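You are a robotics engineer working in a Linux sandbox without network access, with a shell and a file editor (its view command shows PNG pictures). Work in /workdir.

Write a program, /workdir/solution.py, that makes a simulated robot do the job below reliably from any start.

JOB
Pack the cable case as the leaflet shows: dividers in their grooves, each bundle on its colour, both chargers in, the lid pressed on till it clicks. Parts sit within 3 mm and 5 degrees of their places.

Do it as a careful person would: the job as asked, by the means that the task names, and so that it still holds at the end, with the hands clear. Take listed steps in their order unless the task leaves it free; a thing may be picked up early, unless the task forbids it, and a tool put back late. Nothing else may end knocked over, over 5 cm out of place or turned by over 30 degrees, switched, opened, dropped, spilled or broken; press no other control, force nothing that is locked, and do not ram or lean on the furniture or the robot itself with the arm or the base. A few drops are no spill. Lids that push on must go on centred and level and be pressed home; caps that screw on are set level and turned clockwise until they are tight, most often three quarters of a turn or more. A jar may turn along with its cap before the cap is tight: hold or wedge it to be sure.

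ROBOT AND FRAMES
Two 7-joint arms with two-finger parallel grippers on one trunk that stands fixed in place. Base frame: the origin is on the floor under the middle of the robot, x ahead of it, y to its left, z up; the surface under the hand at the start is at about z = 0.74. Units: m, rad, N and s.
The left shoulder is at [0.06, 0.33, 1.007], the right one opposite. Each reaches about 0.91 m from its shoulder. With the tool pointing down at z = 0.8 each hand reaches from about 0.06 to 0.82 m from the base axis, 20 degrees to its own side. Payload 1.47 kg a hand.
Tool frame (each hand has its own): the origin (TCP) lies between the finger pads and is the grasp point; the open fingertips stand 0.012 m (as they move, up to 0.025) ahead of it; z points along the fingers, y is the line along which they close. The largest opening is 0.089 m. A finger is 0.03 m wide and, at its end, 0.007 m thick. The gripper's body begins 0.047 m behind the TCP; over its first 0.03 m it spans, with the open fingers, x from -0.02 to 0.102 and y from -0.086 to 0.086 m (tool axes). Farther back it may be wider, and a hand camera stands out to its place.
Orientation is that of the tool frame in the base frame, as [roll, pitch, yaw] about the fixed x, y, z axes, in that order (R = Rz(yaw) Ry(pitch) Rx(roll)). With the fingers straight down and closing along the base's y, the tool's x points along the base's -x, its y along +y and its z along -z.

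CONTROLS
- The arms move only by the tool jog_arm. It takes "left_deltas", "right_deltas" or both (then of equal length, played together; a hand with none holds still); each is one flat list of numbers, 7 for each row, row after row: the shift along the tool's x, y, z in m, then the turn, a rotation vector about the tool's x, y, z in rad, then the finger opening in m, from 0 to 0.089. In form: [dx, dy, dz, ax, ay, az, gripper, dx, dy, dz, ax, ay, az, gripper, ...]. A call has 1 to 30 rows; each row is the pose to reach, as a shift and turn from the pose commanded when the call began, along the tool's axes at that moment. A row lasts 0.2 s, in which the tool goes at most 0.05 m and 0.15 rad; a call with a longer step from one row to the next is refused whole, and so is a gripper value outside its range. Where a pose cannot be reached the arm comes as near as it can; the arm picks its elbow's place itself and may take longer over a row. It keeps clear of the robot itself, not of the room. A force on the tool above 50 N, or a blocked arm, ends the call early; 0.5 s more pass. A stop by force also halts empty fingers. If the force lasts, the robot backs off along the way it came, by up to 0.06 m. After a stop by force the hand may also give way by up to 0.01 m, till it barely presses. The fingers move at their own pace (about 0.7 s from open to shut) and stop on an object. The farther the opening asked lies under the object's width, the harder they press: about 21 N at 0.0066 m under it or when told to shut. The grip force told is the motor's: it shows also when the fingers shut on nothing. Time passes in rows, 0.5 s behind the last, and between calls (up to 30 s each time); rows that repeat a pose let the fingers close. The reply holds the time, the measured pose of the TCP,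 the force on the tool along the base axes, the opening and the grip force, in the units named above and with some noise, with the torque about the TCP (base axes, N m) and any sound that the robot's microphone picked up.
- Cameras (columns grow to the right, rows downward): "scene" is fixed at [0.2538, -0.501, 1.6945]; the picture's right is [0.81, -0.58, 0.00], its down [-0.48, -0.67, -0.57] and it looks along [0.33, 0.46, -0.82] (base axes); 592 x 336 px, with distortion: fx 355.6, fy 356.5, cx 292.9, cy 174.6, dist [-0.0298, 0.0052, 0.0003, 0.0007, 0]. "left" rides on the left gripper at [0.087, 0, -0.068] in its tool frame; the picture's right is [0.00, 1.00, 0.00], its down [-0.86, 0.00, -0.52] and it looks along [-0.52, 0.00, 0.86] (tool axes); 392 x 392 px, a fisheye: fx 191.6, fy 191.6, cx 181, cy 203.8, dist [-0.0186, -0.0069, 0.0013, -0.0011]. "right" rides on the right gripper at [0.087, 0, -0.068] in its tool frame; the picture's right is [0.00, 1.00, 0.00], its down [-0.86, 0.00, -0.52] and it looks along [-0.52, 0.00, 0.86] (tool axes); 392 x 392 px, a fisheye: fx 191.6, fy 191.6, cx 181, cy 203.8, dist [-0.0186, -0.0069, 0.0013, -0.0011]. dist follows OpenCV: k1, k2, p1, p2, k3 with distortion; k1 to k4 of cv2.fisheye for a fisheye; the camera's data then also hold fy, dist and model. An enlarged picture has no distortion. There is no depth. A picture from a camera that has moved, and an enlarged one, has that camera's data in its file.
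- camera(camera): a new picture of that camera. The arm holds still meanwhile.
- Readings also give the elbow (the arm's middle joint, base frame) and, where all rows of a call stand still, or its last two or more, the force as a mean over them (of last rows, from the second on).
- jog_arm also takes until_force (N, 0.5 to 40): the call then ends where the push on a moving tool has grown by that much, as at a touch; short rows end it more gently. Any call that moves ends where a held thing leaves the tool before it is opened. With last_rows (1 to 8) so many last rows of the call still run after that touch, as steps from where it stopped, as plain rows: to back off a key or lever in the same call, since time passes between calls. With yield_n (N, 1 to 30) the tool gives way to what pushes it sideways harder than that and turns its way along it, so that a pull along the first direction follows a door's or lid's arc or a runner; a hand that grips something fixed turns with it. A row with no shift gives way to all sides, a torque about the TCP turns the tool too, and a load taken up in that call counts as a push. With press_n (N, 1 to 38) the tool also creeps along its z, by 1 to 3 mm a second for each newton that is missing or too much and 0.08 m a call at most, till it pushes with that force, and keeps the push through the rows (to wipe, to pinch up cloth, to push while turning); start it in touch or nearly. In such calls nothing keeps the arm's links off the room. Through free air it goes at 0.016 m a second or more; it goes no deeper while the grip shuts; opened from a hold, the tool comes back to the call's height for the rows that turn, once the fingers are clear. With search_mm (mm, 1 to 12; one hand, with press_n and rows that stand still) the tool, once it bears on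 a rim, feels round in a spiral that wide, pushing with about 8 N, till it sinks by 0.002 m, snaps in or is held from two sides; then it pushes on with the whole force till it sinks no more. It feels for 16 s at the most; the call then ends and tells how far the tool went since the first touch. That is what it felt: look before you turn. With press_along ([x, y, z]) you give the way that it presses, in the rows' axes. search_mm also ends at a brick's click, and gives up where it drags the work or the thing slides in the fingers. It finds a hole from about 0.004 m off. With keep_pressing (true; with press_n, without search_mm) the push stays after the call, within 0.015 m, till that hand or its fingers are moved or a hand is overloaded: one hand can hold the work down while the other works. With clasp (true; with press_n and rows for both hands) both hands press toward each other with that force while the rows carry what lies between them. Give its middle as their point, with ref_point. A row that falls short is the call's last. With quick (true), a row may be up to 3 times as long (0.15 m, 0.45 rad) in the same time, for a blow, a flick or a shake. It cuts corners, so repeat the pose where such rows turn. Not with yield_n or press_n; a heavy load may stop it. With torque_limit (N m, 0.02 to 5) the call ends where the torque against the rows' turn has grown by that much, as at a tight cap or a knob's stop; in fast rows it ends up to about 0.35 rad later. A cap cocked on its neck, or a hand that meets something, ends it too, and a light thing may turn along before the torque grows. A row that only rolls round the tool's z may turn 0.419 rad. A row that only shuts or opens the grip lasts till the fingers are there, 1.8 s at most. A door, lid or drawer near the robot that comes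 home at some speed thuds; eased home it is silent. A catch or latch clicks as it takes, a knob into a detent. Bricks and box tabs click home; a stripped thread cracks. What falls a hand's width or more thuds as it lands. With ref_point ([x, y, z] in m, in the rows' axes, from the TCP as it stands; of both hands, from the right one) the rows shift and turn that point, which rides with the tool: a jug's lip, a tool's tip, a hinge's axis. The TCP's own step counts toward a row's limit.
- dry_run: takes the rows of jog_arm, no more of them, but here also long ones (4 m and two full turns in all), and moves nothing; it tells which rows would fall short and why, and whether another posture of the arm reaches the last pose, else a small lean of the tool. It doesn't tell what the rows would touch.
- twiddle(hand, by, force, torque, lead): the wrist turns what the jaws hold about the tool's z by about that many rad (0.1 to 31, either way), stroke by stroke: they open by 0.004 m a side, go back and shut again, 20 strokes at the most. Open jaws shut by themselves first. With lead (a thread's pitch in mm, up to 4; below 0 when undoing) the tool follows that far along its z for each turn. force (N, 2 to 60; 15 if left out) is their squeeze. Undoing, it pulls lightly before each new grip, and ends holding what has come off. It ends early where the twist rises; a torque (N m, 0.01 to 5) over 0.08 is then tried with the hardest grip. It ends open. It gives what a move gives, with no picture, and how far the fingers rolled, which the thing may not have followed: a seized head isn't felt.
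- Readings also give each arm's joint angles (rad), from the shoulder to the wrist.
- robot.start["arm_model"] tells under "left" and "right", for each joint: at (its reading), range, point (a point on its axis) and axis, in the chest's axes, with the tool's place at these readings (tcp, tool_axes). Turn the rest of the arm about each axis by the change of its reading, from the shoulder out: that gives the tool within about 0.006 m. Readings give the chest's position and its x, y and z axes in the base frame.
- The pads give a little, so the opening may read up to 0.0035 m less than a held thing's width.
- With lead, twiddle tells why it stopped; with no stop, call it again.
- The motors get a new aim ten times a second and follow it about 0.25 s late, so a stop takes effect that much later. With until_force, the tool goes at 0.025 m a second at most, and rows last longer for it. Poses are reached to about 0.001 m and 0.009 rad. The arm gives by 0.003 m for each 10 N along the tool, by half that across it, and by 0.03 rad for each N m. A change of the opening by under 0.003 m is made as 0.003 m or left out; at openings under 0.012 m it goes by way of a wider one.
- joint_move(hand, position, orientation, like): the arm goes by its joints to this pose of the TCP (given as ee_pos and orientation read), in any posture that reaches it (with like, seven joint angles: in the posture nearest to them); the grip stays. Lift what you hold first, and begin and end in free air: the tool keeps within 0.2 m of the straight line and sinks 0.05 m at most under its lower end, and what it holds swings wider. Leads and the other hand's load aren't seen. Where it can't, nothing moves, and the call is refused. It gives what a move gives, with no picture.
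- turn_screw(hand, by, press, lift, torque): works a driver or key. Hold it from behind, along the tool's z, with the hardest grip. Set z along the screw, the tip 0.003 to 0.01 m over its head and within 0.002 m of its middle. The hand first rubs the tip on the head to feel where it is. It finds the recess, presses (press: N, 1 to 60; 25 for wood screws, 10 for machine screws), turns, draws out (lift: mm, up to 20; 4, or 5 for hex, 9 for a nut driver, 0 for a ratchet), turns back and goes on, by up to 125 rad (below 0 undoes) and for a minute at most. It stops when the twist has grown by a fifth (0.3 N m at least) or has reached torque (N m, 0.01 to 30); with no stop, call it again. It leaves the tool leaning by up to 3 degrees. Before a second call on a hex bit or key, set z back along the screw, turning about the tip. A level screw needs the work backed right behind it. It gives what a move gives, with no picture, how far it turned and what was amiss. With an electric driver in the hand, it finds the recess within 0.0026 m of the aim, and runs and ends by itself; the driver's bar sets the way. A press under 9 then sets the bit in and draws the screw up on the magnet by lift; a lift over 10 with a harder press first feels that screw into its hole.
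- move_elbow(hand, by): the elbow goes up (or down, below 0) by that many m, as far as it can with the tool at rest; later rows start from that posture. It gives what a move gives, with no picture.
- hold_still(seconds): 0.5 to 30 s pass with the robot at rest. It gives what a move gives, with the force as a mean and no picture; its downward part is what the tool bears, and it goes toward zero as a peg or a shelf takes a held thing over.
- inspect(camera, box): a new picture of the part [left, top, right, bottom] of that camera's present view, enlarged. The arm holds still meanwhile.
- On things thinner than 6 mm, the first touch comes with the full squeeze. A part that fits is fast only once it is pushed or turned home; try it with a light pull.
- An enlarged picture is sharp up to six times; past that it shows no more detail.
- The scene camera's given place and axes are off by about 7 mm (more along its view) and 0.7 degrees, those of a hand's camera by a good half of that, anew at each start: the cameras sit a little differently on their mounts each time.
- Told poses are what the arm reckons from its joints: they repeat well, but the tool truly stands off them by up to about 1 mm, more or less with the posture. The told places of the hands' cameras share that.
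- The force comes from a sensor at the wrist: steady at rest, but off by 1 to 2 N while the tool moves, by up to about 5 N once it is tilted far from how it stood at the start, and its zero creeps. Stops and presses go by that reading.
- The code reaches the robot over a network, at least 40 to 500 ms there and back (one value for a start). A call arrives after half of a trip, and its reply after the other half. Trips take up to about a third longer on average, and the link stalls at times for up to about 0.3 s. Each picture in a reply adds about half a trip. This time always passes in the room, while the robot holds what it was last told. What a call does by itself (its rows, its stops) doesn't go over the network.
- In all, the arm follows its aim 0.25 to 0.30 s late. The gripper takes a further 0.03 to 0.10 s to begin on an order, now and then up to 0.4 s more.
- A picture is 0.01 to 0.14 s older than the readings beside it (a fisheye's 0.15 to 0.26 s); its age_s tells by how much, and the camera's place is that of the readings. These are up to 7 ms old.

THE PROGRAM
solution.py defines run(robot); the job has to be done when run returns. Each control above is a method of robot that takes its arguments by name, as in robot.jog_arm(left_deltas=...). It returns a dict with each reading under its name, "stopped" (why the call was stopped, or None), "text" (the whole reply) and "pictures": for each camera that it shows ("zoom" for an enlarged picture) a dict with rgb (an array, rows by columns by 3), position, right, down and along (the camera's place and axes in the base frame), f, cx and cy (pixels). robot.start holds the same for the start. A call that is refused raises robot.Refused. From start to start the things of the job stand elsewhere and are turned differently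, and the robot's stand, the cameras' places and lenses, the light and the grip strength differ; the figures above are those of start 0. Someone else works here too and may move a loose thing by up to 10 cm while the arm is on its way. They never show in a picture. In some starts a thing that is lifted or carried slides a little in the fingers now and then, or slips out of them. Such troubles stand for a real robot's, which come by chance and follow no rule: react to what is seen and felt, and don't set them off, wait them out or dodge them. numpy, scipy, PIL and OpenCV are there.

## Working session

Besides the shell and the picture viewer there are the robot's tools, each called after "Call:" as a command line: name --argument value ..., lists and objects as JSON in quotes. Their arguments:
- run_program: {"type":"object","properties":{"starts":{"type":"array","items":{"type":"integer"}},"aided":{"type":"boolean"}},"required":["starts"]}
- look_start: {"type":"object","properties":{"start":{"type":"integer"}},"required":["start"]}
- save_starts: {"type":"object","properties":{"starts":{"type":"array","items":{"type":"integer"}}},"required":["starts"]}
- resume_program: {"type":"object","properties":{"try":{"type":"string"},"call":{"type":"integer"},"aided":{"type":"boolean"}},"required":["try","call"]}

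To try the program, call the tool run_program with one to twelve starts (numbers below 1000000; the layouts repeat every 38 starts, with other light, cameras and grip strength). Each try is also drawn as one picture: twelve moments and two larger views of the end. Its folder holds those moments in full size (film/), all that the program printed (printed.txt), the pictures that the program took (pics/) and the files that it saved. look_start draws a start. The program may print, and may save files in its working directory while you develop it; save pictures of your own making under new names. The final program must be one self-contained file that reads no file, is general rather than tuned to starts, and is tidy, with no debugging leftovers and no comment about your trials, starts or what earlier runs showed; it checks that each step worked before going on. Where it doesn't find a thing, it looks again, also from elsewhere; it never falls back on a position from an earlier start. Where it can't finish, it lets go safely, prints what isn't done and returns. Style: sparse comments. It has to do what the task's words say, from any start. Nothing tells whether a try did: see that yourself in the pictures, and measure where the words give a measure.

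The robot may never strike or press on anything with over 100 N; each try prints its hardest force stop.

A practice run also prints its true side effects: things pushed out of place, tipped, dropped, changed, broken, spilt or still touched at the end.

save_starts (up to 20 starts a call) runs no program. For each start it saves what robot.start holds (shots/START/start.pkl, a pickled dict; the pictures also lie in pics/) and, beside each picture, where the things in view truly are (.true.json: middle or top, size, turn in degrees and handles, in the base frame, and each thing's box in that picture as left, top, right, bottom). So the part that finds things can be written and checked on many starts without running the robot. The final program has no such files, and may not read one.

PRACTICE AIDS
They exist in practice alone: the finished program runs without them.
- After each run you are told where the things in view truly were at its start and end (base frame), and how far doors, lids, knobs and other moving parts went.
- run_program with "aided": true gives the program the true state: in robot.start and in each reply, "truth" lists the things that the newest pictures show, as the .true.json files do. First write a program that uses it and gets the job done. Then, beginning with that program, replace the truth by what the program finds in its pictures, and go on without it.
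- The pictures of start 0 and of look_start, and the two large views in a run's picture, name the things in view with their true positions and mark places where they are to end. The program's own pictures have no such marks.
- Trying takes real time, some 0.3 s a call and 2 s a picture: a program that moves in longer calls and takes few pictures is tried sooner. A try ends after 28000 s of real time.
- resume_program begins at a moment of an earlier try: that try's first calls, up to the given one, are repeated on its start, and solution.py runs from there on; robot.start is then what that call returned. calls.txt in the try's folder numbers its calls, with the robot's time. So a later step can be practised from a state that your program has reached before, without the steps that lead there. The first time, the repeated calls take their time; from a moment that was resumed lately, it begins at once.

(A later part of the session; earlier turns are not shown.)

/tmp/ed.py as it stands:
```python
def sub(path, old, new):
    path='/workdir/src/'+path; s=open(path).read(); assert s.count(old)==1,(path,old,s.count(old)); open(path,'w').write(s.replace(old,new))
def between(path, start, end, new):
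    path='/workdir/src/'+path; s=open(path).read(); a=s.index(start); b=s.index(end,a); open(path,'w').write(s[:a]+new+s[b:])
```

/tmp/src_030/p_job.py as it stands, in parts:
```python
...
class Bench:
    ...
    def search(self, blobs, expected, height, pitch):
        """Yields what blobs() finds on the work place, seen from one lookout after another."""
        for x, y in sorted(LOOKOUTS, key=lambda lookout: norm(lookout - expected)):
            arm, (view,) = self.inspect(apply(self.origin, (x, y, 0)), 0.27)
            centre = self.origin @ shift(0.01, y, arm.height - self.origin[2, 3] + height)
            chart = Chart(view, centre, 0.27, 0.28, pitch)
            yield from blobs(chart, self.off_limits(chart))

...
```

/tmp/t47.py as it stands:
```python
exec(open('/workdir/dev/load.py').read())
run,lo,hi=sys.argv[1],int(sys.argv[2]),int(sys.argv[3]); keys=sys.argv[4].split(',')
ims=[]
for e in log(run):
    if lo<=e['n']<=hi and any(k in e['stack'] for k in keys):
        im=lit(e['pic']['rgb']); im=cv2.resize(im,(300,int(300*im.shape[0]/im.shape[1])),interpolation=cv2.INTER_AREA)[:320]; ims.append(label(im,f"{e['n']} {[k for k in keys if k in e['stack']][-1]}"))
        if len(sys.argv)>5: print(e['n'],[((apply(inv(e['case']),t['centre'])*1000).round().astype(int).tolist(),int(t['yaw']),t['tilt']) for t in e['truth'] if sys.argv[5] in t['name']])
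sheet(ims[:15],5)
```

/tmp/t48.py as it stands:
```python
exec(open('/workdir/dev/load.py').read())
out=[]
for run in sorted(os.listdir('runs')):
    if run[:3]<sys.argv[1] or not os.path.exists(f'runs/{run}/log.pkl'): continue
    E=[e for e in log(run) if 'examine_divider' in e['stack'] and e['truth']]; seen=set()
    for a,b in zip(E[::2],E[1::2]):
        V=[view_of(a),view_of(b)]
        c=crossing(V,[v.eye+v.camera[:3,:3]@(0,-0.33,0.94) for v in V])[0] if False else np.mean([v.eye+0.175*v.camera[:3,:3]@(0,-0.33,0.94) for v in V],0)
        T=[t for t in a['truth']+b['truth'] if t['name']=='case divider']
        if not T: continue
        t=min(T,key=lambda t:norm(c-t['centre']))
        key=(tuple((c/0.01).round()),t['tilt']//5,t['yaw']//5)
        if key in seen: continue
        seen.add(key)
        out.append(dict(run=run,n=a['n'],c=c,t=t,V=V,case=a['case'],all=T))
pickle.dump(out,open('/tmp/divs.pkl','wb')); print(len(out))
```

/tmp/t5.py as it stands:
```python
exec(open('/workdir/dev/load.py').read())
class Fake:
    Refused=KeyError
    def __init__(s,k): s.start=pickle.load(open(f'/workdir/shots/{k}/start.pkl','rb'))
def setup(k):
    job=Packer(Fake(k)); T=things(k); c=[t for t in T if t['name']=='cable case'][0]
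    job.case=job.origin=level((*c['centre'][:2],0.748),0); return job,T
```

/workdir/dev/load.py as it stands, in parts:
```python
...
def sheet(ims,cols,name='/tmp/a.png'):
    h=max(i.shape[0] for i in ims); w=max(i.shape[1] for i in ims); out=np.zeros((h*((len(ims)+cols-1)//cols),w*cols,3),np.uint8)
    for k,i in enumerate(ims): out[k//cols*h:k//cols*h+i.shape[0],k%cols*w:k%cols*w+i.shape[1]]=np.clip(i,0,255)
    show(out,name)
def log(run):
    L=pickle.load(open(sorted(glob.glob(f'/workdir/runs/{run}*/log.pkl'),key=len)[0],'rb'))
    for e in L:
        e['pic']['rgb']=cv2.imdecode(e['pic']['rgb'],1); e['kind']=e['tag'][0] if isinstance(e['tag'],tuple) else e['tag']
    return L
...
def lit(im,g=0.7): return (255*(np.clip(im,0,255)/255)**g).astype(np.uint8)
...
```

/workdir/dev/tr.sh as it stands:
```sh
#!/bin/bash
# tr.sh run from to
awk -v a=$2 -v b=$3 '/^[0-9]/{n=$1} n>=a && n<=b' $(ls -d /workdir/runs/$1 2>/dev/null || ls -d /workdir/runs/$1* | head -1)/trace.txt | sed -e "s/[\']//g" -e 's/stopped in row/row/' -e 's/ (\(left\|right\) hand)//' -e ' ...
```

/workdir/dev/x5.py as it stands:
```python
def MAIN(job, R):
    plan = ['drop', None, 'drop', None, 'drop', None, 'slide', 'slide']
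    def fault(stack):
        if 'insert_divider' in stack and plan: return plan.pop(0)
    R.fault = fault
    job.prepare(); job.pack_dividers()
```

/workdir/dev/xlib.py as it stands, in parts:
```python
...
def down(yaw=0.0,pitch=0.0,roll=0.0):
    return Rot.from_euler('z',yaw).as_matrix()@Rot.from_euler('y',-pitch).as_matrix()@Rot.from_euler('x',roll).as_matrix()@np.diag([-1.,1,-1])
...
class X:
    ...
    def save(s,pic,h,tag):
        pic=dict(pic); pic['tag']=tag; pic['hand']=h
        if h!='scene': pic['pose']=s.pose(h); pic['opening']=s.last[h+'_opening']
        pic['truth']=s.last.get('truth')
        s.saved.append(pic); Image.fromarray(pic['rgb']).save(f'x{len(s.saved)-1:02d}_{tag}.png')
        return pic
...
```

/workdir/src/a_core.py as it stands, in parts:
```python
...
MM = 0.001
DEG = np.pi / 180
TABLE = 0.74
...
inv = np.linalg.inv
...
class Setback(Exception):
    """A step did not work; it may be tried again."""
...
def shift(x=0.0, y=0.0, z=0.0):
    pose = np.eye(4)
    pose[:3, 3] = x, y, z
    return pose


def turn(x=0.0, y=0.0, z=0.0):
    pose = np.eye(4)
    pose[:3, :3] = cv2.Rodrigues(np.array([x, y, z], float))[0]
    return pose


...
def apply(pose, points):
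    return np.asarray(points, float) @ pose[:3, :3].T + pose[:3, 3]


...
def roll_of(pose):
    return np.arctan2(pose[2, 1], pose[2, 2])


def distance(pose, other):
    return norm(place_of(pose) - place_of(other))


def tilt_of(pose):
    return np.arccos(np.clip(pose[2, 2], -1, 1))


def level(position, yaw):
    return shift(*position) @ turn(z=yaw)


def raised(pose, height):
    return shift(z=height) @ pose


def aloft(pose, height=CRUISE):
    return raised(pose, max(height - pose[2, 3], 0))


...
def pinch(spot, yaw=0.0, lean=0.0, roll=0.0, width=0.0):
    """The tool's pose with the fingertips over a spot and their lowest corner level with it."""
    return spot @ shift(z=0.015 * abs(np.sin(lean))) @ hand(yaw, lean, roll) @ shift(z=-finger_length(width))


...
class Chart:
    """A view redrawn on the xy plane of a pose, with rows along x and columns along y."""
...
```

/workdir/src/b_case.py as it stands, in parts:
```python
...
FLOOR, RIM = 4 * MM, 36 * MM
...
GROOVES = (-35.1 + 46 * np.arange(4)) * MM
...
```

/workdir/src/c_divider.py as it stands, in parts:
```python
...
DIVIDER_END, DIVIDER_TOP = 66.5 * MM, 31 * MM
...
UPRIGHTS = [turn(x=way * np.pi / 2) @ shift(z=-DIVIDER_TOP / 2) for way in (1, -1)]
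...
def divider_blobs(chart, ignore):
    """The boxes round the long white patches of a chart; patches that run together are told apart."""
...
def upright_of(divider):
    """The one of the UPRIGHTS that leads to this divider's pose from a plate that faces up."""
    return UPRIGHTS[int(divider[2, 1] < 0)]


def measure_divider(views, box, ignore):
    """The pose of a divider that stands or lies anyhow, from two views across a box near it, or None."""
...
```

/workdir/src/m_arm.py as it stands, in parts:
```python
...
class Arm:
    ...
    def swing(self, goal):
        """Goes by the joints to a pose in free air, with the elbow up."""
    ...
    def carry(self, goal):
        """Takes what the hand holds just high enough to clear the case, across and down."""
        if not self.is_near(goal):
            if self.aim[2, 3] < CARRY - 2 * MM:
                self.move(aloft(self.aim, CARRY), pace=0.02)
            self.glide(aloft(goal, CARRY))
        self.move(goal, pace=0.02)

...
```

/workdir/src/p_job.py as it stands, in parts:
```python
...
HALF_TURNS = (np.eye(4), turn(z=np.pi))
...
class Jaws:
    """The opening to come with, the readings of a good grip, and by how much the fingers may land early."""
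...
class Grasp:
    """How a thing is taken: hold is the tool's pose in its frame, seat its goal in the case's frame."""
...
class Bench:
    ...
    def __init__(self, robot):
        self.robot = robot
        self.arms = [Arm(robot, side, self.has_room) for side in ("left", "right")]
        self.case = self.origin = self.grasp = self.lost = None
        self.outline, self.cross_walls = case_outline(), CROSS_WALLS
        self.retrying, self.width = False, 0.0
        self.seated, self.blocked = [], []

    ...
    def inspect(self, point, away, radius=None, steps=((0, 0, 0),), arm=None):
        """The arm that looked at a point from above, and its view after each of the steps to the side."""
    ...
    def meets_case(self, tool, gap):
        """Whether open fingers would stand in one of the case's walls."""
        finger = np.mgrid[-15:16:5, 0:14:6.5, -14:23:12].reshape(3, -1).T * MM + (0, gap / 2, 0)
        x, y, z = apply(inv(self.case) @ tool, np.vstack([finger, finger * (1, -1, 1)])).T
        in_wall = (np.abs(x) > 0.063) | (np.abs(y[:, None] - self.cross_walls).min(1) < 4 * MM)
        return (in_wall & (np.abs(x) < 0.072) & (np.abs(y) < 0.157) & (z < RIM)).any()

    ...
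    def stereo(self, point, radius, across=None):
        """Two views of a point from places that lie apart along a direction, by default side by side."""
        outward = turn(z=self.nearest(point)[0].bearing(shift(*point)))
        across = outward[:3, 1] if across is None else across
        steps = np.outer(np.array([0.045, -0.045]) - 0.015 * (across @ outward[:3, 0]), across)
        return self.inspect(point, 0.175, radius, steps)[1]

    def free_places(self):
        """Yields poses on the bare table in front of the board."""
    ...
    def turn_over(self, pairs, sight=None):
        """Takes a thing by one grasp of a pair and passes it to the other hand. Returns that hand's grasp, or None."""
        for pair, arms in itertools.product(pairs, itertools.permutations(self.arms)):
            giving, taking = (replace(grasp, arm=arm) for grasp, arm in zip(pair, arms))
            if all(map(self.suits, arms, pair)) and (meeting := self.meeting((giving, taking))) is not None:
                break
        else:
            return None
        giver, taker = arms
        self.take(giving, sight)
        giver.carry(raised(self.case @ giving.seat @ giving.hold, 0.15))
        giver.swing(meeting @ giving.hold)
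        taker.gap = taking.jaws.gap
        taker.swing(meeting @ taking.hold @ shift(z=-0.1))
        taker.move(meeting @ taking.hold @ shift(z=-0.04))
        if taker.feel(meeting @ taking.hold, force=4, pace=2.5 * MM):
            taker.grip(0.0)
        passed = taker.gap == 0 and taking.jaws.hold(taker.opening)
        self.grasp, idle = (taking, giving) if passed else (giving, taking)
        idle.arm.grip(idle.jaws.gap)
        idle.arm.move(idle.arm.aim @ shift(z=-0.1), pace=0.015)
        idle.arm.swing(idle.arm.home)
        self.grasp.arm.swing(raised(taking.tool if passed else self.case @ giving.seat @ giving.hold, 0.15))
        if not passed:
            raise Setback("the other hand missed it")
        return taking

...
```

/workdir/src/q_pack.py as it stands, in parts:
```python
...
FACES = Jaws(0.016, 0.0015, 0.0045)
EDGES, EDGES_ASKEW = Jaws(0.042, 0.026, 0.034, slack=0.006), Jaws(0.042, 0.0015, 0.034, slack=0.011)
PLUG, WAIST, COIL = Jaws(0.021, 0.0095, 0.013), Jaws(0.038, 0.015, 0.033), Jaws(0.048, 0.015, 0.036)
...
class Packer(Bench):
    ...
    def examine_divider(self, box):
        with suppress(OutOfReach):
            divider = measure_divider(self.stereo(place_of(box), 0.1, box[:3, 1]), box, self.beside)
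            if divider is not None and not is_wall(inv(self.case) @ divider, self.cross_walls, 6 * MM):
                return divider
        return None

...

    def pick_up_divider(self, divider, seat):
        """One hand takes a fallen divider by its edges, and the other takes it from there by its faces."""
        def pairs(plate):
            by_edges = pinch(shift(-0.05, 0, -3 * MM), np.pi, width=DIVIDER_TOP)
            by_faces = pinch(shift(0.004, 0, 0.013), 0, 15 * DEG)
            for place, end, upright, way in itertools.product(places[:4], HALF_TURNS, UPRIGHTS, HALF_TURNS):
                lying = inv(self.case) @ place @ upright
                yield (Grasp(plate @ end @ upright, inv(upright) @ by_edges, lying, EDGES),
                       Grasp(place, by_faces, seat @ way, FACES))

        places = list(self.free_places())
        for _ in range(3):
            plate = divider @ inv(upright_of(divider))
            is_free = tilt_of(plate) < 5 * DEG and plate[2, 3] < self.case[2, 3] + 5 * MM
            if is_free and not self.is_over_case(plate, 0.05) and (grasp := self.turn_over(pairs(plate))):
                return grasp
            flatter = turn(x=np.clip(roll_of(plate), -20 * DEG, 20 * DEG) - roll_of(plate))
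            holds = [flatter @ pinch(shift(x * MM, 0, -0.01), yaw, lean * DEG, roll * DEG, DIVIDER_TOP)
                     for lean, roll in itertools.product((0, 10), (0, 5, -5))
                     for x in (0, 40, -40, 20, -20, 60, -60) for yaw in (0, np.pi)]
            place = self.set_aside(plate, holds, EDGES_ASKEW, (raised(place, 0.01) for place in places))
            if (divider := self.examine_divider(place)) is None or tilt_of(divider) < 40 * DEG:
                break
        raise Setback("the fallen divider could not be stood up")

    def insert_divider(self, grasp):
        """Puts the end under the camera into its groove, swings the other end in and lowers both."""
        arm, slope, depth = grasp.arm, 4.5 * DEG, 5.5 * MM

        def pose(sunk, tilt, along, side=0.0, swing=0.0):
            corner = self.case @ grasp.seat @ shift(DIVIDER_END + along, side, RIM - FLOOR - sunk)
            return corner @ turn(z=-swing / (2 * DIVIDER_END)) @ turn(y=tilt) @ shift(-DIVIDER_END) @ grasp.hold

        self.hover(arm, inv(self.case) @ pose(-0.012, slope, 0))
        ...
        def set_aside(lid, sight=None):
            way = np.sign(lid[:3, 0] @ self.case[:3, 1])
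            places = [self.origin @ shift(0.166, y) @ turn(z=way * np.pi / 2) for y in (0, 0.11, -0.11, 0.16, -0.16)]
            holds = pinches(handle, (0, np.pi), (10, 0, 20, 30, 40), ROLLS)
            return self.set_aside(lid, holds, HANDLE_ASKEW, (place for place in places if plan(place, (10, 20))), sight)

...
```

```bash
cd /workdir; cat > /tmp/t56.py <<'EOF'
import re,glob,sys
for f in sorted(glob.glob('/workdir/runs/0*/trace.txt')):
    run=f.split('/')[3]
    if run[:3]<sys.argv[1]: continue
    L=open(f).read().split('\n'); cur=None; out=[]
    for l in L:
        m=re.match(r'(\d+) t([\d.]+) (\[.*?\]) (left|right) .* op([\d.]+) g([\d.]+) ?(.*)',l)
        if m:
            n,t,st,h,op,g,rest=m.groups(); t=float(t); op=float(op)
            if "'take', 'grip'" in st and 0.026<op<0.033 and float(g)>10 and ('turn_over' in st or 'set_aside' in st): cur=dict(n=n,t=t,h=h,z=[],k='H' if 'turn_over' in st else 'S'); continue
            if cur and ('left the tool' in rest): out.append(f"{cur['n']}{cur['k']} z{cur['z'][:1]} DROP@{t-cur['t']:.0f}"); cur=None
            elif cur and h==cur['h'] and float(g)<5: out.append(f"{cur['n']}{cur['k']} z{cur['z'][:1]+cur['z'][-2:-1]} ok{t-cur['t']:.0f}"); cur=None
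        elif cur and 'divider in tool' in l: cur['z'].append(float(re.search(r'([-\d.]+) *\]',l).group(1)))
    if out: print(run,'; '.join(out))
EOF
python3 /tmp/t56.py 030
```

```text
036_start28 349H z[] ok28
036_start3 365S z[] ok17
037_start12 195S z[23.6, 23.3] ok14; 219H z[23.7] DROP@8; 273H z[22.8] DROP@4
037_start28 353H z[] ok28
038_start1 252S z[23.9, 23.1] ok14; 275H z[23.7, 24.9] ok21; 409S z[23.8, 23.3] ok14; 432H z[24.0, 25.3] ok21; 586H z[23.1, 24.1] ok28
038_start16 254S z[22.5, 22.5] ok14; 420H z[22.7, 25.3] ok22; 502S z[22.4, 22.6] ok13; 524H z[23.5, 25.5] ok19; 583H z[23.5, 25.3] ok24
039_start12 190S z[22.2, 23.0] ok15; 214H z[23.0, 24.9] ok19; 289S z[23.4, 23.1] ok22; 313H z[23.0, 26.1] ok19
039_start30 92S z[16.5, 15.7] ok15; 117H z[24.5, 24.7] ok20
039_start7 239S z[19.3, 20.0] ok14; 263H z[] DROP@2; 295S z[23.5, 23.7] ok19
040_start12 130S z[15.1, 15.3] ok24; 153H z[23.1] DROP@8; 230S z[15.2, 15.4] ok12; 253H z[23.7] DROP@15; 401S z[23.0, 23.3] ok19; 426H z[23.5] DROP@8; 487H z[23.4] DROP@22; 536S z[23.4, 23.4] ok14; 561H z[23.4] DROP@9; 612H z[23.9, 24.3] ok29; 668H z[23.6, 25.0] ok28; 730S z[20.4, 20.6] ok24; 753H z[] DROP@2; 807S z[23.8, 22.9] ok13; 829S z[23.1, 23.3] ok19; 852S z[23.9, 23.6] ok19; 931H z[] DROP@2; 997H z[23.2, 25.8] ok34; 1043S z[22.8, 23.1] ok22; 1067H z[23.3] DROP@12; 1139H z[22.9] DROP@6; 1184H z[23.3, 24.7] ok19; 1250H z[23.2] DROP@5; 1316H z[23.9] DROP@12; 1363H z[23.6, 25.7] ok24
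040_start19 97S z[16.4, 16.4] ok21; 119H z[23.0] DROP@10; 214S z[22.9, 23.4] ok13; 236H z[23.4, 25.9] ok29; 357H z[24.6, 26.9] ok24
040_start35 93S z[14.9, 15.3] ok12; 116H z[24.0, 25.9] ok23; 196S z[16.4, 16.4] ok24; 222H z[25.0, 26.8] ok23; 338H z[24.5, 25.2] ok29
040_start7 94S z[22.9, 23.2] ok13; 116H z[23.5] DROP@9; 210S z[17.1, 16.6] ok23; 234H z[23.9] DROP@22; 317H z[21.8, 16.0] ok24; 392H z[23.5, 25.4] ok27
```

```bash
cd /workdir; python3 - <<'EOF'
exec(open('/tmp/ed.py').read())
between('q_pack.py','    def pick_up_divider','    def insert_divider','''    def pick_up_divider(self, divider, seat):
        """Lays a fallen divider across the charger bay, where one hand can take it deep by its edges and hold
        it out to the other."""
        def by_edges(x, yaw, lean=0, roll=0):
            return pinch(shift(x * MM, 0, -0.01), yaw, lean * DEG, roll * DEG, DIVIDER_TOP)

        plate = divider @ inv(upright_of(divider))
        flatter = turn(x=np.clip(roll_of(plate), -20 * DEG, 20 * DEG) - roll_of(plate))
        holds = [flatter @ by_edges(x, yaw, lean, roll) for lean, roll in itertools.product((0, 10), (0, 5, -5))
                 for x in (0, 20, -20, 40, -40, 60, -60) for yaw in (0, np.pi)]
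        shelf = self.case @ level((0, -0.107, RIM + 1.7 * MM), np.pi / 2)
        shelf = self.set_aside(plate, holds, EDGES_ASKEW, (shelf @ way for way in HALF_TURNS))
        places = [*itertools.islice(self.free_places(), 4), self.origin @ level((-0.15, 0, -8 * MM), np.pi / 2)]
        if (divider := self.examine_divider(shelf)) is not None and tilt_of(divider) > 85 * DEG:
            plate = divider @ inv(upright_of(divider))
            ends = [plate @ end for end in HALF_TURNS if not self.meets_case(plate @ end @ by_edges(-48, np.pi), 0.04)]
            pairs = ((Grasp(end @ upright, inv(upright) @ by_edges(-48, np.pi), inv(self.case) @ end @ upright, EDGES),
                      Grasp(place, pinch(shift(0.006, 0, 0.013), 0, 15 * DEG), seat @ way, FACES))
                     for place, end, upright, way in itertools.product(places, ends, UPRIGHTS, HALF_TURNS))
            if grasp := self.turn_over(pairs):
                return grasp
        raise Setback("the fallen divider could not be stood up")

''')
sub('q_pack.py','Jaws(0.042, 0.026, 0.034, slack=0.006)','Jaws(0.042, 0.026, 0.034)')
sub('p_job.py','        taker.gap = taking.jaws.gap\n','        taker.gap = taking.jaws.gap + 0.01\n')
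EOF
cat > /tmp/t57.py <<'EOF'
exec(open('/tmp/t5.py').read())
class Stop(Exception): pass
for k in range(38):
    job,T=setup(k); out=[]
    for sy in (-0.107,-0.126):
        plate=job.case@level((0,sy,RIM+1.7*MM),np.pi/2); seat=shift(0,GROOVES[k%4],FLOOR)
        by_edges=lambda x,yaw: pinch(shift(x*MM,0,-0.01),yaw,0,0,DIVIDER_TOP)
        places=[job.origin@level((-0.15,0,-8*MM),np.pi/2)@w for w in HALF_TURNS]
        ends=[plate@end for end in HALF_TURNS if not job.meets_case(plate@end@by_edges(-48,np.pi),0.04)]
        pairs=((Grasp(end@upright,inv(upright)@by_edges(-48,np.pi),inv(job.case)@end@upright,EDGES),Grasp(place,pinch(shift(0.006,0,0.013),0,15*DEG),seat@way,FACES)) for place,end,upright,way in itertools.product(places,ends,UPRIGHTS,HALF_TURNS))
        def take(g,s): raise Stop(g.arm.side)
        job.take=take; t=time.time()
        try: r=job.turn_over(pairs)
        except Stop as e: r=str(e)
        out.append((len(ends),r,round(time.time()-t,1)))
    if k%4==0 or any(o[1] is None for o in out): print(k,job.case[:2,3],out)
EOF
python3 /tmp/t57.py
```

```text
0 [ 0.54 -0.01] [(1, 'left', 0.0), (1, 'right', 0.1)]
4 [0.55 0.04] [(1, 'left', 0.0), (1, 'left', 0.1)]
8 [0.59 0.04] [(1, 'left', 0.0), (1, 'right', 0.1)]
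12 [0.55 0.09] [(1, 'left', 0.0), (1, 'left', 0.0)]
16 [0.59 0.09] [(1, 'left', 0.0), (1, 'left', 0.1)]
20 [0.55 0.09] [(1, 'left', 0.1), (1, 'left', 0.0)]
24 [0.59 0.04] [(1, 'left', 0.1), (1, 'right', 0.1)]
28 [0.55 0.09] [(1, 'left', 0.0), (1, 'left', 0.0)]
32 [ 0.54 -0.06] [(1, 'left', 0.1), (1, 'right', 0.1)]
36 [0.55 0.04] [(1, 'left', 0.0), (1, 'left', 0.0)]
```

```bash
cd /workdir; python3 - <<'EOF'
exec(open('/tmp/ed.py').read())
sub('q_pack.py','(0, -0.107, RIM','(0, -0.103, RIM')
sub('p_job.py','''        giver.carry(raised(self.case @ giving.seat @ giving.hold, 0.15))''','''        giver.carry(aloft(self.case @ giving.seat @ giving.hold, TABLE + 0.175))''')
sub('p_job.py','''swing(raised(taking.tool if passed else self.case @ giving.seat @ giving.hold, 0.15))''','''swing(aloft(taking.tool if passed else self.case @ giving.seat @ giving.hold, TABLE + 0.175))''')
EOF
./build.sh dev/rec.py dev/run.py dev/x5.py
```

```text
1950 solution.py
```

Call:
run_program --starts '[12,7,22]' --aided true

```text
start 12: the program ran to its end; ended at 832 s after 540 calls; force stops 0; side effects: none; picture: runs/041_start12/film.png
truly, at the start (base frame, m): case divider middle [0.51, -0.19, 0.766], turned -90.0 degrees; case divider middle [0.546, -0.19, 0.766], turned -90.0 degrees; case divider middle [0.582, -0.19, 0.766], turned -90.0 degrees; case divider middle [0.618, -0.19, 0.766], turned -90.0 degrees; cable bundle middle [0.716, 0.371, 0.761], turned 3.0 degrees; cable bundle middle [0.729, 0.454, 0.761], turned -8.0 degrees; cable bundle middle [0.537, 0.463, 0.757], turned -109.0 degrees; cable bundle middle [0.585, 0.337, 0.761], turned -4.0 degrees; cable bundle middle [0.716, 0.302, 0.761], turned 0.0 degrees; travel charger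 middle [0.744, -0.169, 0.759], turned -132.0 degrees; travel charger middle [0.715, -0.235, 0.759], turned -85.0 degrees; case lid middle [0.718, 0.09, 0.762], turned -90.0 degrees; cable case middle [0.545, 0.09, 0.766], turned -90.0 degrees; orange t-shirt middle [0.537, -0.435, 0.767], its own corners (two of the hem, then the upper outer ends) [[0.528, -0.474, 0.746], [0.546, -0.488, 0.745], [0.628, -0.442, 0.746], [0.458, -0.531, 0.745]], the middle of its top edge [0.488, -0.431, 0.745], 25% lying open; laundry basket middle [0.55, -0.442, 0.76], turned -90.0 degrees; green work board middle [0.628, 0.09, 0.75], turned -90.0 degrees
truly, at the end (base frame, m): case divider middle [0.549, 0.057, 0.767], turned 0.0 degrees; case divider middle [0.549, 0.103, 0.767], turned 0.0 degrees; case divider middle [0.549, 0.149, 0.767], turned 180.0 degrees; case divider middle [0.549, 0.195, 0.767], turned 180.0 degrees; cable bundle middle [0.716, 0.371, 0.761], turned 3.0 degrees; cable bundle middle [0.729, 0.454, 0.761], turned -8.0 degrees; cable bundle middle [0.537, 0.463, 0.757], turned -109.0 degrees; cable bundle middle [0.585, 0.337, 0.761], turned -4.0 degrees; cable bundle middle [0.716, 0.302, 0.761], turned 0.0 degrees; travel charger middle [0.744, -0.169, 0.759], turned -132.0 degrees; travel charger middle [0.716, -0.235, 0.759], turned -85.0 degrees; case lid middle [0.718, 0.09, 0.762], turned -90.0 degrees; cable case middle [0.549, 0.092, 0.766], turned -90.0 degrees; green work board middle [0.628, 0.09, 0.75], turned -90.0 degrees; amenity leaflet middle [0.914, -0.105, 0.873], turned -90.0 degrees
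  ## drop 64 at [ -34. -280.   55.]
set_divider: the left arm the held thing left the tool
  # at 65
  ## drop 130 at [  36. -281.   55.]
set_divider: the right arm the held thing left the tool
  # at 131
set_divider: the fingers met something
  # at 200
set_divider: the fingers met something
  # at 239
  # 316 stopped (right hand): the held thing left the tool; the commanded pose is now the measured
  # 316 ['heard: thud']
set_divider: the right arm stopped (right hand): the held thing left the tool; the commanded pose is now the measured one
  # at 317
  ## drop 355 at [   1. -282.   55.]
set_divider: the right arm the held thing left the tool
  # at 356
set_divider: the divider is not down in its grooves
  # at 406
  ## slide 444 [ 2.94 -1.06 -1.68]
  ## slide 519 [-1.13 -3.02 -0.53]
probes 12111
4: div(0,0,0,0,t180)!!

start 7: the program ran to its end; ended at 1095 s after 703 calls; force stops 0; side effects: none; picture: runs/041_start7/film.png
truly, at the start (base frame, m): case divider middle [0.51, -0.24, 0.766], turned -90.0 degrees; case divider middle [0.546, -0.24, 0.766], turned -90.0 degrees; case divider middle [0.582, -0.24, 0.766], turned -90.0 degrees; case divider middle [0.618, -0.24, 0.766], turned -90.0 degrees; cable bundle middle [0.716, 0.321, 0.761], turned 3.0 degrees; cable bundle middle [0.533, 0.373, 0.761], turned -19.0 degrees; cable bundle middle [0.569, 0.233, 0.761], turned 9.0 degrees; cable bundle middle [0.574, 0.306, 0.761], turned 178.0 degrees; cable bundle middle [0.716, 0.252, 0.761], turned 0.0 degrees; travel charger middle [0.681, -0.194, 0.759], turned -49.0 degrees; travel charger middle [0.724, -0.269, 0.759], turned -75.0 degrees; case lid middle [0.708, 0.02, 0.762], turned 92.0 degrees; cable case middle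 [0.545, 0.04, 0.766], turned -90.0 degrees; orange t-shirt middle [0.537, -0.485, 0.767], its own corners (two of the hem, then the upper outer ends) [[0.528, -0.524, 0.746], [0.546, -0.538, 0.745], [0.628, -0.492, 0.746], [0.458, -0.581, 0.745]], the middle of its top edge [0.488, -0.481, 0.745], 25% lying open; green work board middle [0.628, 0.04, 0.75], turned -90.0 degrees; laundry basket middle [0.55, -0.492, 0.76], turned -90.0 degrees
truly, at the end (base frame, m): case divider middle [0.551, 0.144, 0.767], turned 180.0 degrees; case divider middle [0.551, 0.098, 0.767], turned 180.0 degrees; case divider middle [0.551, 0.052, 0.767], turned 180.0 degrees; case divider middle [0.55, 0.006, 0.767], turned 180.0 degrees; cable bundle middle [0.716, 0.321, 0.761], turned 3.0 degrees; cable bundle middle [0.533, 0.373, 0.761], turned -19.0 degrees; cable bundle middle [0.569, 0.233, 0.761], turned 9.0 degrees; cable bundle middle [0.574, 0.306, 0.761], turned 178.0 degrees; cable bundle middle [0.716, 0.252, 0.761], turned 0.0 degrees; travel charger middle [0.681, -0.194, 0.759], turned -48.0 degrees; travel charger middle [0.724, -0.269, 0.759], turned -75.0 degrees; case lid middle [0.708, 0.02, 0.762], turned 93.0 degrees; cable case middle [0.551, 0.041, 0.766], turned -90.0 degrees; green work board middle [0.628, 0.04, 0.75], turned -90.0 degrees; amenity leaflet middle [0.914, -0.155, 0.873], turned -90.0 degrees
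  ## drop 62 at [ -33. -281.   55.]
set_divider: the right arm the held thing left the tool
  # at 63
  # 93 stopped in row 7 (left hand): the held thing left the tool; the commanded pose is now the 
set_divider: the left arm stopped in row 7 (left hand): the held thing left the tool; the commanded pose is now the measured one
  # at 94
  # 148 stopped in row 5 (left hand): the held thing left the tool; the commanded pose is now the 
set_divider: the left arm stopped in row 5 (left hand): the held thing left the tool; the commanded pose is now the measured one
  # at 149
  ## drop 250 at [   1. -281.   55.]
set_divider: the right arm the held thing left the tool
  # at 251
  ## drop 355 at [  40. -282.   55.]
set_divider: the right arm the held thing left the tool
  # at 356
set_divider: it is no longer where it was
  # at 380
set_divider: the fingers met something
  # at 413
set_divider: the fingers met something
  # at 446
set_divider: the fingers met something
  # at 479
set_divider: the fingers met something
  # at 512
set_divider: the fingers met something
  # at 545
set_divider: the fingers met something
  # at 578
  ## slide 680 [ 1.2  -2.86 -2.65]
probes 3324
4: div(0,0,0,0,t180)!! div(0,0,0,0,t180)!!

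start 22: the program ran to its end; ended at 935 s after 610 calls; force stops 0; side effects: none; picture: runs/041_start22/film.png
truly, at the start (base frame, m): case divider middle [0.51, -0.29, 0.766], turned -90.0 degrees; case divider middle [0.546, -0.29, 0.766], turned -90.0 degrees; case divider middle [0.582, -0.29, 0.766], turned -90.0 degrees; case divider middle [0.618, -0.29, 0.766], turned -90.0 degrees; cable bundle middle [0.716, 0.271, 0.761], turned 3.0 degrees; cable bundle middle [0.708, 0.385, 0.753], turned -3.0 degrees; cable bundle middle [0.573, 0.312, 0.761], turned -3.0 degrees; cable bundle middle [0.53, 0.234, 0.761], turned -13.0 degrees; cable bundle middle [0.716, 0.202, 0.761], turned 0.0 degrees; travel charger middle [0.667, -0.242, 0.759], turned -131.0 degrees; travel charger middle [0.674, -0.329, 0.759], turned 82.0 degrees; case lid middle [0.718, -0.01, 0.762], turned -90.0 degrees; cable case middle [0.544, -0.01, 0.766], turned -90.0 degrees; green work board middle [0.628, -0.01, 0.75], turned -90.0 degrees
truly, at the end (base frame, m): case divider middle [0.552, 0.092, 0.767], turned -179.0 degrees; case divider middle [0.552, 0.046, 0.767], turned -179.0 degrees; case divider middle [0.555, -0.045, 0.767], turned -179.0 degrees; case divider middle [0.554, 0.0, 0.767], turned -179.0 degrees; cable bundle middle [0.716, 0.271, 0.761], turned 3.0 degrees; cable bundle middle [0.708, 0.385, 0.753], turned -2.0 degrees; cable bundle middle [0.573, 0.312, 0.761], turned -3.0 degrees; cable bundle middle [0.53, 0.234, 0.761], turned -13.0 degrees; cable bundle middle [0.716, 0.202, 0.761], turned 0.0 degrees; travel charger middle [0.667, -0.242, 0.759], turned -131.0 degrees; travel charger middle [0.674, -0.329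, 0.759], turned 82.0 degrees; case lid middle [0.718, -0.01, 0.762], turned -90.0 degrees; cable case middle [0.553, -0.011, 0.766], turned -89.0 degrees; green work board middle [0.628, -0.01, 0.75], turned -90.0 degrees; amenity leaflet middle [0.914, -0.205, 0.873], turned -90.0 degrees
  ## drop 62 at [ -34. -280.   55.]
set_divider: the right arm the held thing left the tool
  # at 63
  ## drop 157 at [  -3. -279.   55.]
set_divider: the right arm the held thing left the tool
  # at 158
  ## drop 252 at [  26. -280.   55.]
set_divider: the right arm the held thing left the tool
  # at 253
set_divider: the grip read 0.0000 m
  # at 311
set_divider: the grip read 0.0000 m
  # at 341
set_divider: the grip read 0.0000 m
  # at 371
set_divider: the grip read 0.0000 m
  # at 401
set_divider: the grip read 0.0000 m
  # at 431
set_divider: the fingers met something
  # at 460
set_divider: the fingers met something
  # at 489
  ## slide 555 [-1.8  -1.78  7.81]
set_divider: the divider is not down in its grooves
  # at 570
probes 11111
4: div(1,0,0,0,t180)!! div(0,0,0,0,t180)!!
```

```bash
cd /workdir; python3 /tmp/t56.py 041; T(){ dev/tr.sh 041_start$1 $2 $3 | grep -v "^$" | grep -v "travel.swing" | tail -${4:-4} | sed -e 's/ t[0-9.]* / /; s/ el[^ ]*//' | cut -c1-170; echo; }; T 12 310 316 3; T 12 396 406 7; T 7 88 93; T 7 143 148;  T 22 305 311 3; T 22 335 341 3; T 22 365 371 3; T 22 560 570 7; python3 /tmp/t47.py 041_start22 295 530 examine_divider divider | cut -c1-200 | awk 'NR%4==1'; cp /tmp/a.png /tmp/b.png; python3 /tmp/t47.py 041_start7 372 620 examine_divider,sight divider | cut -c1-200 | awk 'NR%4==1'; python3 -c "
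from PIL import Image
a=Image.open('/tmp/b.png');b=Image.open('/tmp/a.png');c=Image.new('RGB',(1500,600));c.paste(a.crop((0,0,1500,300)),(0,0));c.paste(b.crop((0,0,1500,300)),(0,300));c.save('/tmp/a.png')"
```

```text
041_start12 277S z[15.0, 15.2] ok11; 305H z[15.4, 24.4] ok16; 481S z[23.8, 24.2] ok18; 508H z[14.4, 24.6] ok16
041_start22 89S z[32.0, 32.1] ok16; 113H z[15.4, 25.5] ok16; 183S z[20.5, 20.2] ok15; 207H z[14.9, 25.9] ok16; 518S z[23.5, 24.1] ok20; 544H z[15.8, 25.0] ok16
041_start7 90S z[15.8] DROP@5; 120S z[23.8, 23.3] ok11; 146H z[15.0] DROP@4; 176S z[15.0, 15.8] ok17; 204H z[16.3, 23.9] ok16; 279S z[23.0, 23.7] ok20; 307H z[16.8, 23.9] ok16; 610S z[15.0, 15.2] ok18; 639H z[14.3, 23.4] ok16
314 move.play left [-183.6 -22.9 234.4] F[-0.9, 0.2, 2.1] op0.0416 g0.1 | divider [-48.8 -0.9 115.6] yaw 0.0 tilt 45
315 turn_over.swing left [-217.5 236.6 232.5] F[-1.0, 0.0, 0.3] op0.0416 g0.0 | bundle [ 205.7 -132.5 224.5] yaw -109.0 tilt 22
316 turn_over.swing right [-153.2 -4. 168.2] F[-0.5, -0.3, 0.7] op0.0 g18.0 stopped: the held thing left the tool [heard: thud] | divider [-44. -21.9 170.2] yaw 86.0 tilt

400 insert_divider.feel right [-9.9 11.3 64.6] F[0.1, -0.5, -0.3] op0.0029 g19.0 row 6: TOUCH | divider [ 6. 0.5 23.2] yaw 179.0 tilt 7
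401 insert_divider.feel right [-9.6 11.6 64.1] F[0.6, -0.7, 0.6] op0.0029 g19.1 row 6: TOUCH | divider [ 6.9 0.8 22.9] yaw 179.0 tilt 8
402 release.grip right [-10. 11.3 63.9] F[-0.1, -0.6, -0.1] op0.0141 g0.1 | divider [ 6.4 0.7 30.8] yaw 179.0 tilt 15
403 move.play right [ -9.5 11. 110.1] F[-0.1, -0.7, -0.3] op0.0141 g0.0 
404 move.play right [-8.5 11.5 91.1] F[0.2, -0.4, 0.0] op0.0 g17.9 
405 poke.feel right [-8. 11.2 75.3] F[0.2, -0.7, 0.8] op0.0 g15.8 row 10: TOUCH 
406 move.play right [ -8.3 11.1 110.4] F[0.4, -0.5, -0.4] op0.0 g17.2 | note poke 12.3

90 take.grip left [-9.2 54.8 38.6] F[-0.2, -0.1, 0.4] op0.0309 g27.9 
91 move.play left [-9.6 54.4 83.7] F[-0.7, 0.3, -0.2] op0.0309 g27.9 | divider [ 0.7 -0.4 15.8] yaw -156.0 tilt 84
92 move.play left [-9.2 55.4 96.4] F[-0.1, -0.2, -0.2] op0.0309 g28.2 | divider [ 1.2 -0.2 15.4] yaw -156.0 tilt 84
93 glide.play left [-5.9 -1.8 96.7] F[-0.3, 0.0, -0.4] op0.0 g14.2 row 7: the held thing left the tool | divider [32.4 -7.7 87.4] yaw -100.0 tilt 90

145 take.feel left [ -0.7 -57.5 53.2] F[-0.2, -0.2, -0.1] op0.042 g0.0 
146 take.grip left [ -0.7 -57.5 53.1] F[0.1, -0.2, -0.1] op0.0309 g28.6 
147 move.play left [ -0.9 -57.3 98.3] F[-0.2, -0.3, -0.4] op0.0309 g28.4 | divider [-46. 0.4 15. ] yaw -90.0 tilt 90
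148 move.play left [ -0.7 -56.8 161.9] F[0.0, -0.1, -0.3] op0.0 g22.7 row 5: the held thing left the tool | divider [-24.8 8.3 123.6] yaw -95.0 tilt 91

309 move.play right [ 34.3 -225.6 37.2] F[-0.3, -0.1, 0.2] op0.0416 g0.1 
310 take.grip right [ 34.5 -225.6 38.5] F[1.2, 0.3, 2.7] op0.0 g21.8 
311 take.grip right [ 34.1 -225.5 37.1] F[-0.3, 0.1, 0.5] op0.042 g0.0 

339 move.play right [ 15.8 -221.3 36.7] F[-0.1, 0.0, 0.3] op0.0412 g0.1 
340 take.grip right [ 16.1 -221.5 37.5] F[0.8, -0.2, 2.5] op0.0 g14.7 
341 take.grip right [ 15.4 -221.4 36.3] F[-0.1, 0.0, 1.1] op0.042 g0.1 

369 move.play right [ -4.9 -221.3 36.3] F[-0.3, 0.0, 0.2] op0.0416 g0.0 
370 take.grip right [ -4.3 -221.4 37.5] F[1.0, 0.1, 2.0] op0.0 g21.0 
371 take.grip right [ -4.9 -221.2 36.2] F[-0.2, 0.1, 0.4] op0.042 g0.8 

564 insert_divider.feel right [ 2.4 -35.2 61.1] F[-0.1, 0.4, -0.2] op0.0028 g24.0 row 7: TOUCH | divider [-5.7 0.2 23.4] yaw -179.0 tilt 12
565 insert_divider.feel right [ 1.7 -34.9 58.3] F[-0.1, 0.5, 0.3] op0.0028 g23.8 row 8: TOUCH | divider [-6.2 0.3 23.5] yaw -179.0 tilt 14
566 release.grip right [ 1.4 -35.1 58. ] F[-0.1, 0.4, -0.4] op0.014 g0.1 | divider [-5.8 0.1 23.3] yaw -179.0 tilt 14
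567 move.play right [ 1.5 -35.4 104.7] F[-0.3, 0.4, -0.4] op0.014 g0.1 
568 move.play right [ -4.1 -35.3 90.4] F[0.0, 0.5, -0.4] op0.0 g21.4 
569 poke.feel right [ -2.9 -34.9 80.7] F[-0.2, 0.6, 0.0] op0.0 g21.6 row 8: TOUCH 
570 move.play right [ -3.8 -35.6 116. ] F[-0.3, 0.5, -0.7] op0.0 g21.7 | note poke 18.4

301 [([0, 103, 19], -179, 180), ([0, 57, 19], -179, 180), ([33, -227, 12], -108, 87), ([0, 11, 19], -179, 0)]
361 [([0, 103, 19], -179, 180), ([0, 57, 19], -179, 180), ([-6, -222, 12], -110, 87), ([0, 11, 19], -179, 0)]
421 [([0, 103, 19], -179, 180), ([0, 56, 19], -179, 180), ([-43, -214, 10], -132, 84), ([1, 10, 19], -179, 0)]
480 [([0, 103, 19], -179, 180), ([0, 56, 19], -179, 180), ([-55, -207, 1], -142, 90), ([1, 11, 19], -179, 0)]
380 [([1, 103, 19], 179, 180), ([0, 57, 19], 179, 180), ([51, -247, 13], -95, 91), ([74, -279, 18], -90, 0)]
440 [([1, 103, 19], 179, 180), ([0, 57, 19], 179, 180), ([52, -247, 13], -95, 91), ([74, -279, 18], -90, 0)]
506 [([0, 103, 19], 179, 180), ([0, 57, 19], 179, 180), ([51, -247, 13], -95, 91), ([74, -279, 18], -90, 0)]
572 [([1, 103, 19], 179, 180), ([0, 57, 19], 179, 180), ([51, -247, 13], -95, 91), ([75, -279, 19], -90, 3)]
```

View /tmp/a.png

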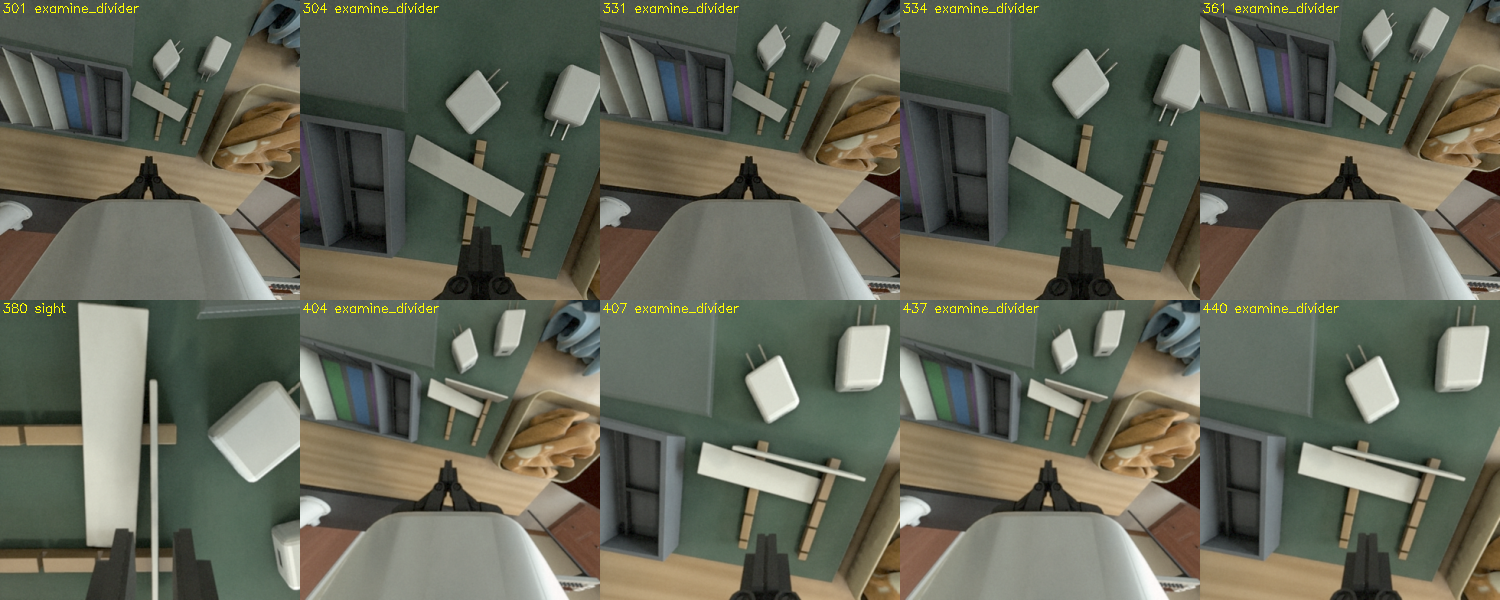

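```bash
cd /workdir; T(){ dev/tr.sh 041_start$1 $2 $3 | grep -v "^$" | grep -v "travel.swing" | tail -${4:-4} | sed -e 's/ t[0-9.]* / /; s/ el[^ ]*//' | cut -c1-170; echo; }; T 12 378 401 22; T 7 212 224 12
python3 - <<'EOF'
exec(open('/tmp/ed.py').read())
sub('p_job.py','''        return self.inspect(point, 0.175, radius, steps)[1]
''','''        self.views = self.inspect(point, 0.175, radius, steps)[1]
        return self.views

    def clutter(self, tool, gap):
        """How uneven the last two views are where the open fingers would come down."""
        spots = [tool @ shift(0, side * (gap / 2 + 0.006), 0.015) for side in (1, -1)]
        return max(np.log(Chart(view, spot, 0.017, 0.008, MM).rgb + 20).std((0, 1)).mean()
                   for view in self.views for spot in spots)
''')
sub('p_job.py','self.seated, self.blocked = [], []','self.seated, self.blocked, self.views = [], [], []')
EOF
python3 /tmp/t48.py 039; cat > /tmp/t58.py <<'EOF'
exec(open('/tmp/t5.py').read())
D=pickle.load(open('/tmp/divs.pkl','rb')); job,_=setup(0)
none=lambda ch:np.zeros(ch.x.shape,bool); ims=[]
for i,d in enumerate(D):
    loc=apply(inv(d['case']),d['t']['centre'])
    if abs(loc[1]+0.103)<0.008 or loc[0]<-0.1 or d['t']['tilt']<40 or i%2: continue
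    chart=Chart(d['V'][0],shift(*d['c']),0.11,0.11,1.1*MM)
    box=min((b for b,_,_ in divider_blobs(chart,none(chart))),key=lambda b:distance(b,chart.pose),default=None)
    p=None if box is None else measure_divider(d['V'],box,none)
    if p is None or tilt_of(p)<0.7: continue
    plate=p@inv(upright_of(p)); job.views=d['V']; job.case=d['case']
    xs=range(-60,61,20); c=[job.clutter(plate@pinch(shift(x*MM,0,-0.01),0,0,0,DIVIDER_TOP),0.042) for x in xs]; m=[job.meets_case(plate@pinch(shift(x*MM,0,-0.01),0,0,0,DIVIDER_TOP),0.042) for x in xs]
    im=lit(Chart(d['V'][1],plate,0.1,0.06,0.7*MM).rgb).copy()
    for x,a,b in zip(xs,c,m): cv2.putText(im,f'{a*100:.0f}'+'C'*int(b),(70,int((x+100)/0.7)+4),0,0.42,(255,0,0))
    ims.append(im)
print(len(ims)); sheet(ims[-18:],9)
EOF
python3 /tmp/t58.py
```

```text
379 move.play right [ -57.9 -191.2 123.4] F[0.1, -0.4, 0.2] op0.0 g17.8 
382 move.play right [ -14.9 -293.3 183. ] F[-0.1, -0.4, 0.1] op0.0 g18.0 
385 move.play right [ 1.3 -299.4 83.6] F[-0.6, -0.3, 0.8] op0.016 g0.1 
387 move.play right [ 2. -300.6 84.2] F[-0.5, -0.2, 0.6] op0.016 g0.2 
388 take.feel right [ 2.1 -300.8 44.3] F[-0.1, -0.2, 0.6] op0.016 g0.1 
389 take.grip right [ 1.6 -300.8 44. ] F[-2.0, 0.0, 0.6] op0.0032 g18.8 
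390 move.play right [ 1.7 -301. 89.1] F[-0.4, -0.2, 0.6] op0.0029 g19.5 | divider [ 4.2 0.1 23.2] yaw -89.0 tilt 6
391 move.play right [ 2.1 -301.3 97. ] F[-0.7, -0.3, 0.6] op0.0029 g19.6 | divider [ 4.5 0.7 23.2] yaw -89.0 tilt 6
392 glide.play right [-7.4 10.8 96.7] F[0.1, -0.6, -0.2] op0.0029 g19.2 | divider [ 5.9 0.7 23.4] yaw 179.0 tilt 1
393 move.play right [-6.6 10.5 95.2] F[0.0, -0.3, -0.1] op0.0029 g19.3 | divider [ 6.1 0.5 22.9] yaw 179.0 tilt 1
396 move.play right [-8.4 11.1 86.1] F[0.0, -0.5, 0.0] op0.0029 g18.8 | divider [ 6.5 0.4 22.9] yaw 179.0 tilt 1
397 probe.feel right [-8.4 11.5 77.8] F[-0.3, -0.5, 0.0] op0.0029 g18.9 | divider [ 6.3 0.8 23.5] yaw 179.0 tilt 1 | probe 1
398 set_divider.insert_divider right [-7.5 10.7 75.5] F[-0.1, -0.4, 0.0] op0.0029 g19.4 | divider [ 6.1 0.8 23.4] yaw 179.0 tilt 2
399 insert_divider.feel right [-10. 11.5 71.6] F[-0.1, -0.7, -0.2] op0.0029 g18.8 | divider [ 6.3 0.6 23.2] yaw 179.0 tilt 6
400 insert_divider.feel right [-9.9 11.3 64.6] F[0.1, -0.5, -0.3] op0.0029 g19.0 row 6: TOUCH | divider [ 6. 0.5 23.2] yaw 179.0 tilt 7
401 insert_divider.feel right [-9.6 11.6 64.1] F[0.6, -0.7, 0.6] op0.0029 g19.1 row 6: TOUCH | divider [ 6.9 0.8 22.9] yaw 179.0 tilt 8

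212 turn_over.grip left [-184.1 -40.7 164.1] F[0.4, 0.1, 0.3] op0.0417 g0.1 | divider [-47.5 -0.1 14.3] yaw 180.0 tilt 135
213 move.play left [-184.3 29.9 233.9] F[0.4, -0.3, 0.3] op0.0417 g0.1 | divider [-47.4 -0.8 113.5] yaw 180.0 tilt 135
214 turn_over.swing left [-215.6 290.3 232.2] F[-0.3, 0.0, 0.4] op0.0417 g0.1 | bundle [202.2 -42.9 219.5] yaw -19.0 tilt 0
215 turn_over.swing right [-152. -0.5 167.5] F[-0.1, -0.2, 0.2] op0.0027 g24.6 | divider [-6.6 0.3 23.4] yaw -90.0 tilt 180
216 glide.play right [ 2.1 102.8 96.1] F[0.1, 0.0, -0.1] op0.0027 g24.6 | divider [-7.2 -0.5 22.9] yaw -180.0 tilt 176
217 move.play right [ 3.5 102.5 93.8] F[-0.2, 0.1, 0.1] op0.0027 g25.2 | divider [-7.8 0.2 23.6] yaw -180.0 tilt 176
220 move.play right [ 4.3 103. 84.9] F[-0.4, -0.2, -0.1] op0.0027 g24.8 | divider [-6.8 -0.6 23.8] yaw -180.0 tilt 176
221 probe.feel right [ 4.9 103.3 80.3] F[-0.2, -0.3, 1.1] op0.0027 g25.1 row 8: TOUCH | divider [-7.4 -0.2 23.1] yaw -180.0 tilt 176
222 move.play right [ 4.5 103.3 84.9] F[0.1, 0.2, -0.3] op0.0027 g24.9 | divider [-6.6 -0.3 22.9] yaw -180.0 tilt 176
223 probe.feel right [ 4.8 103.6 80.8] F[0.1, -0.1, 0.3] op0.0027 g25.4 row 8: TOUCH | divider [-7.3 -0. 23.7] yaw 180.0 tilt 176
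224 move.play right [ 3.9 102.9 84.8] F[0.1, -0.1, 0.3] op0.0027 g24.6 | divider [-7.2 -0.6 23.7] yaw 180.0 tilt 175

103
25
```

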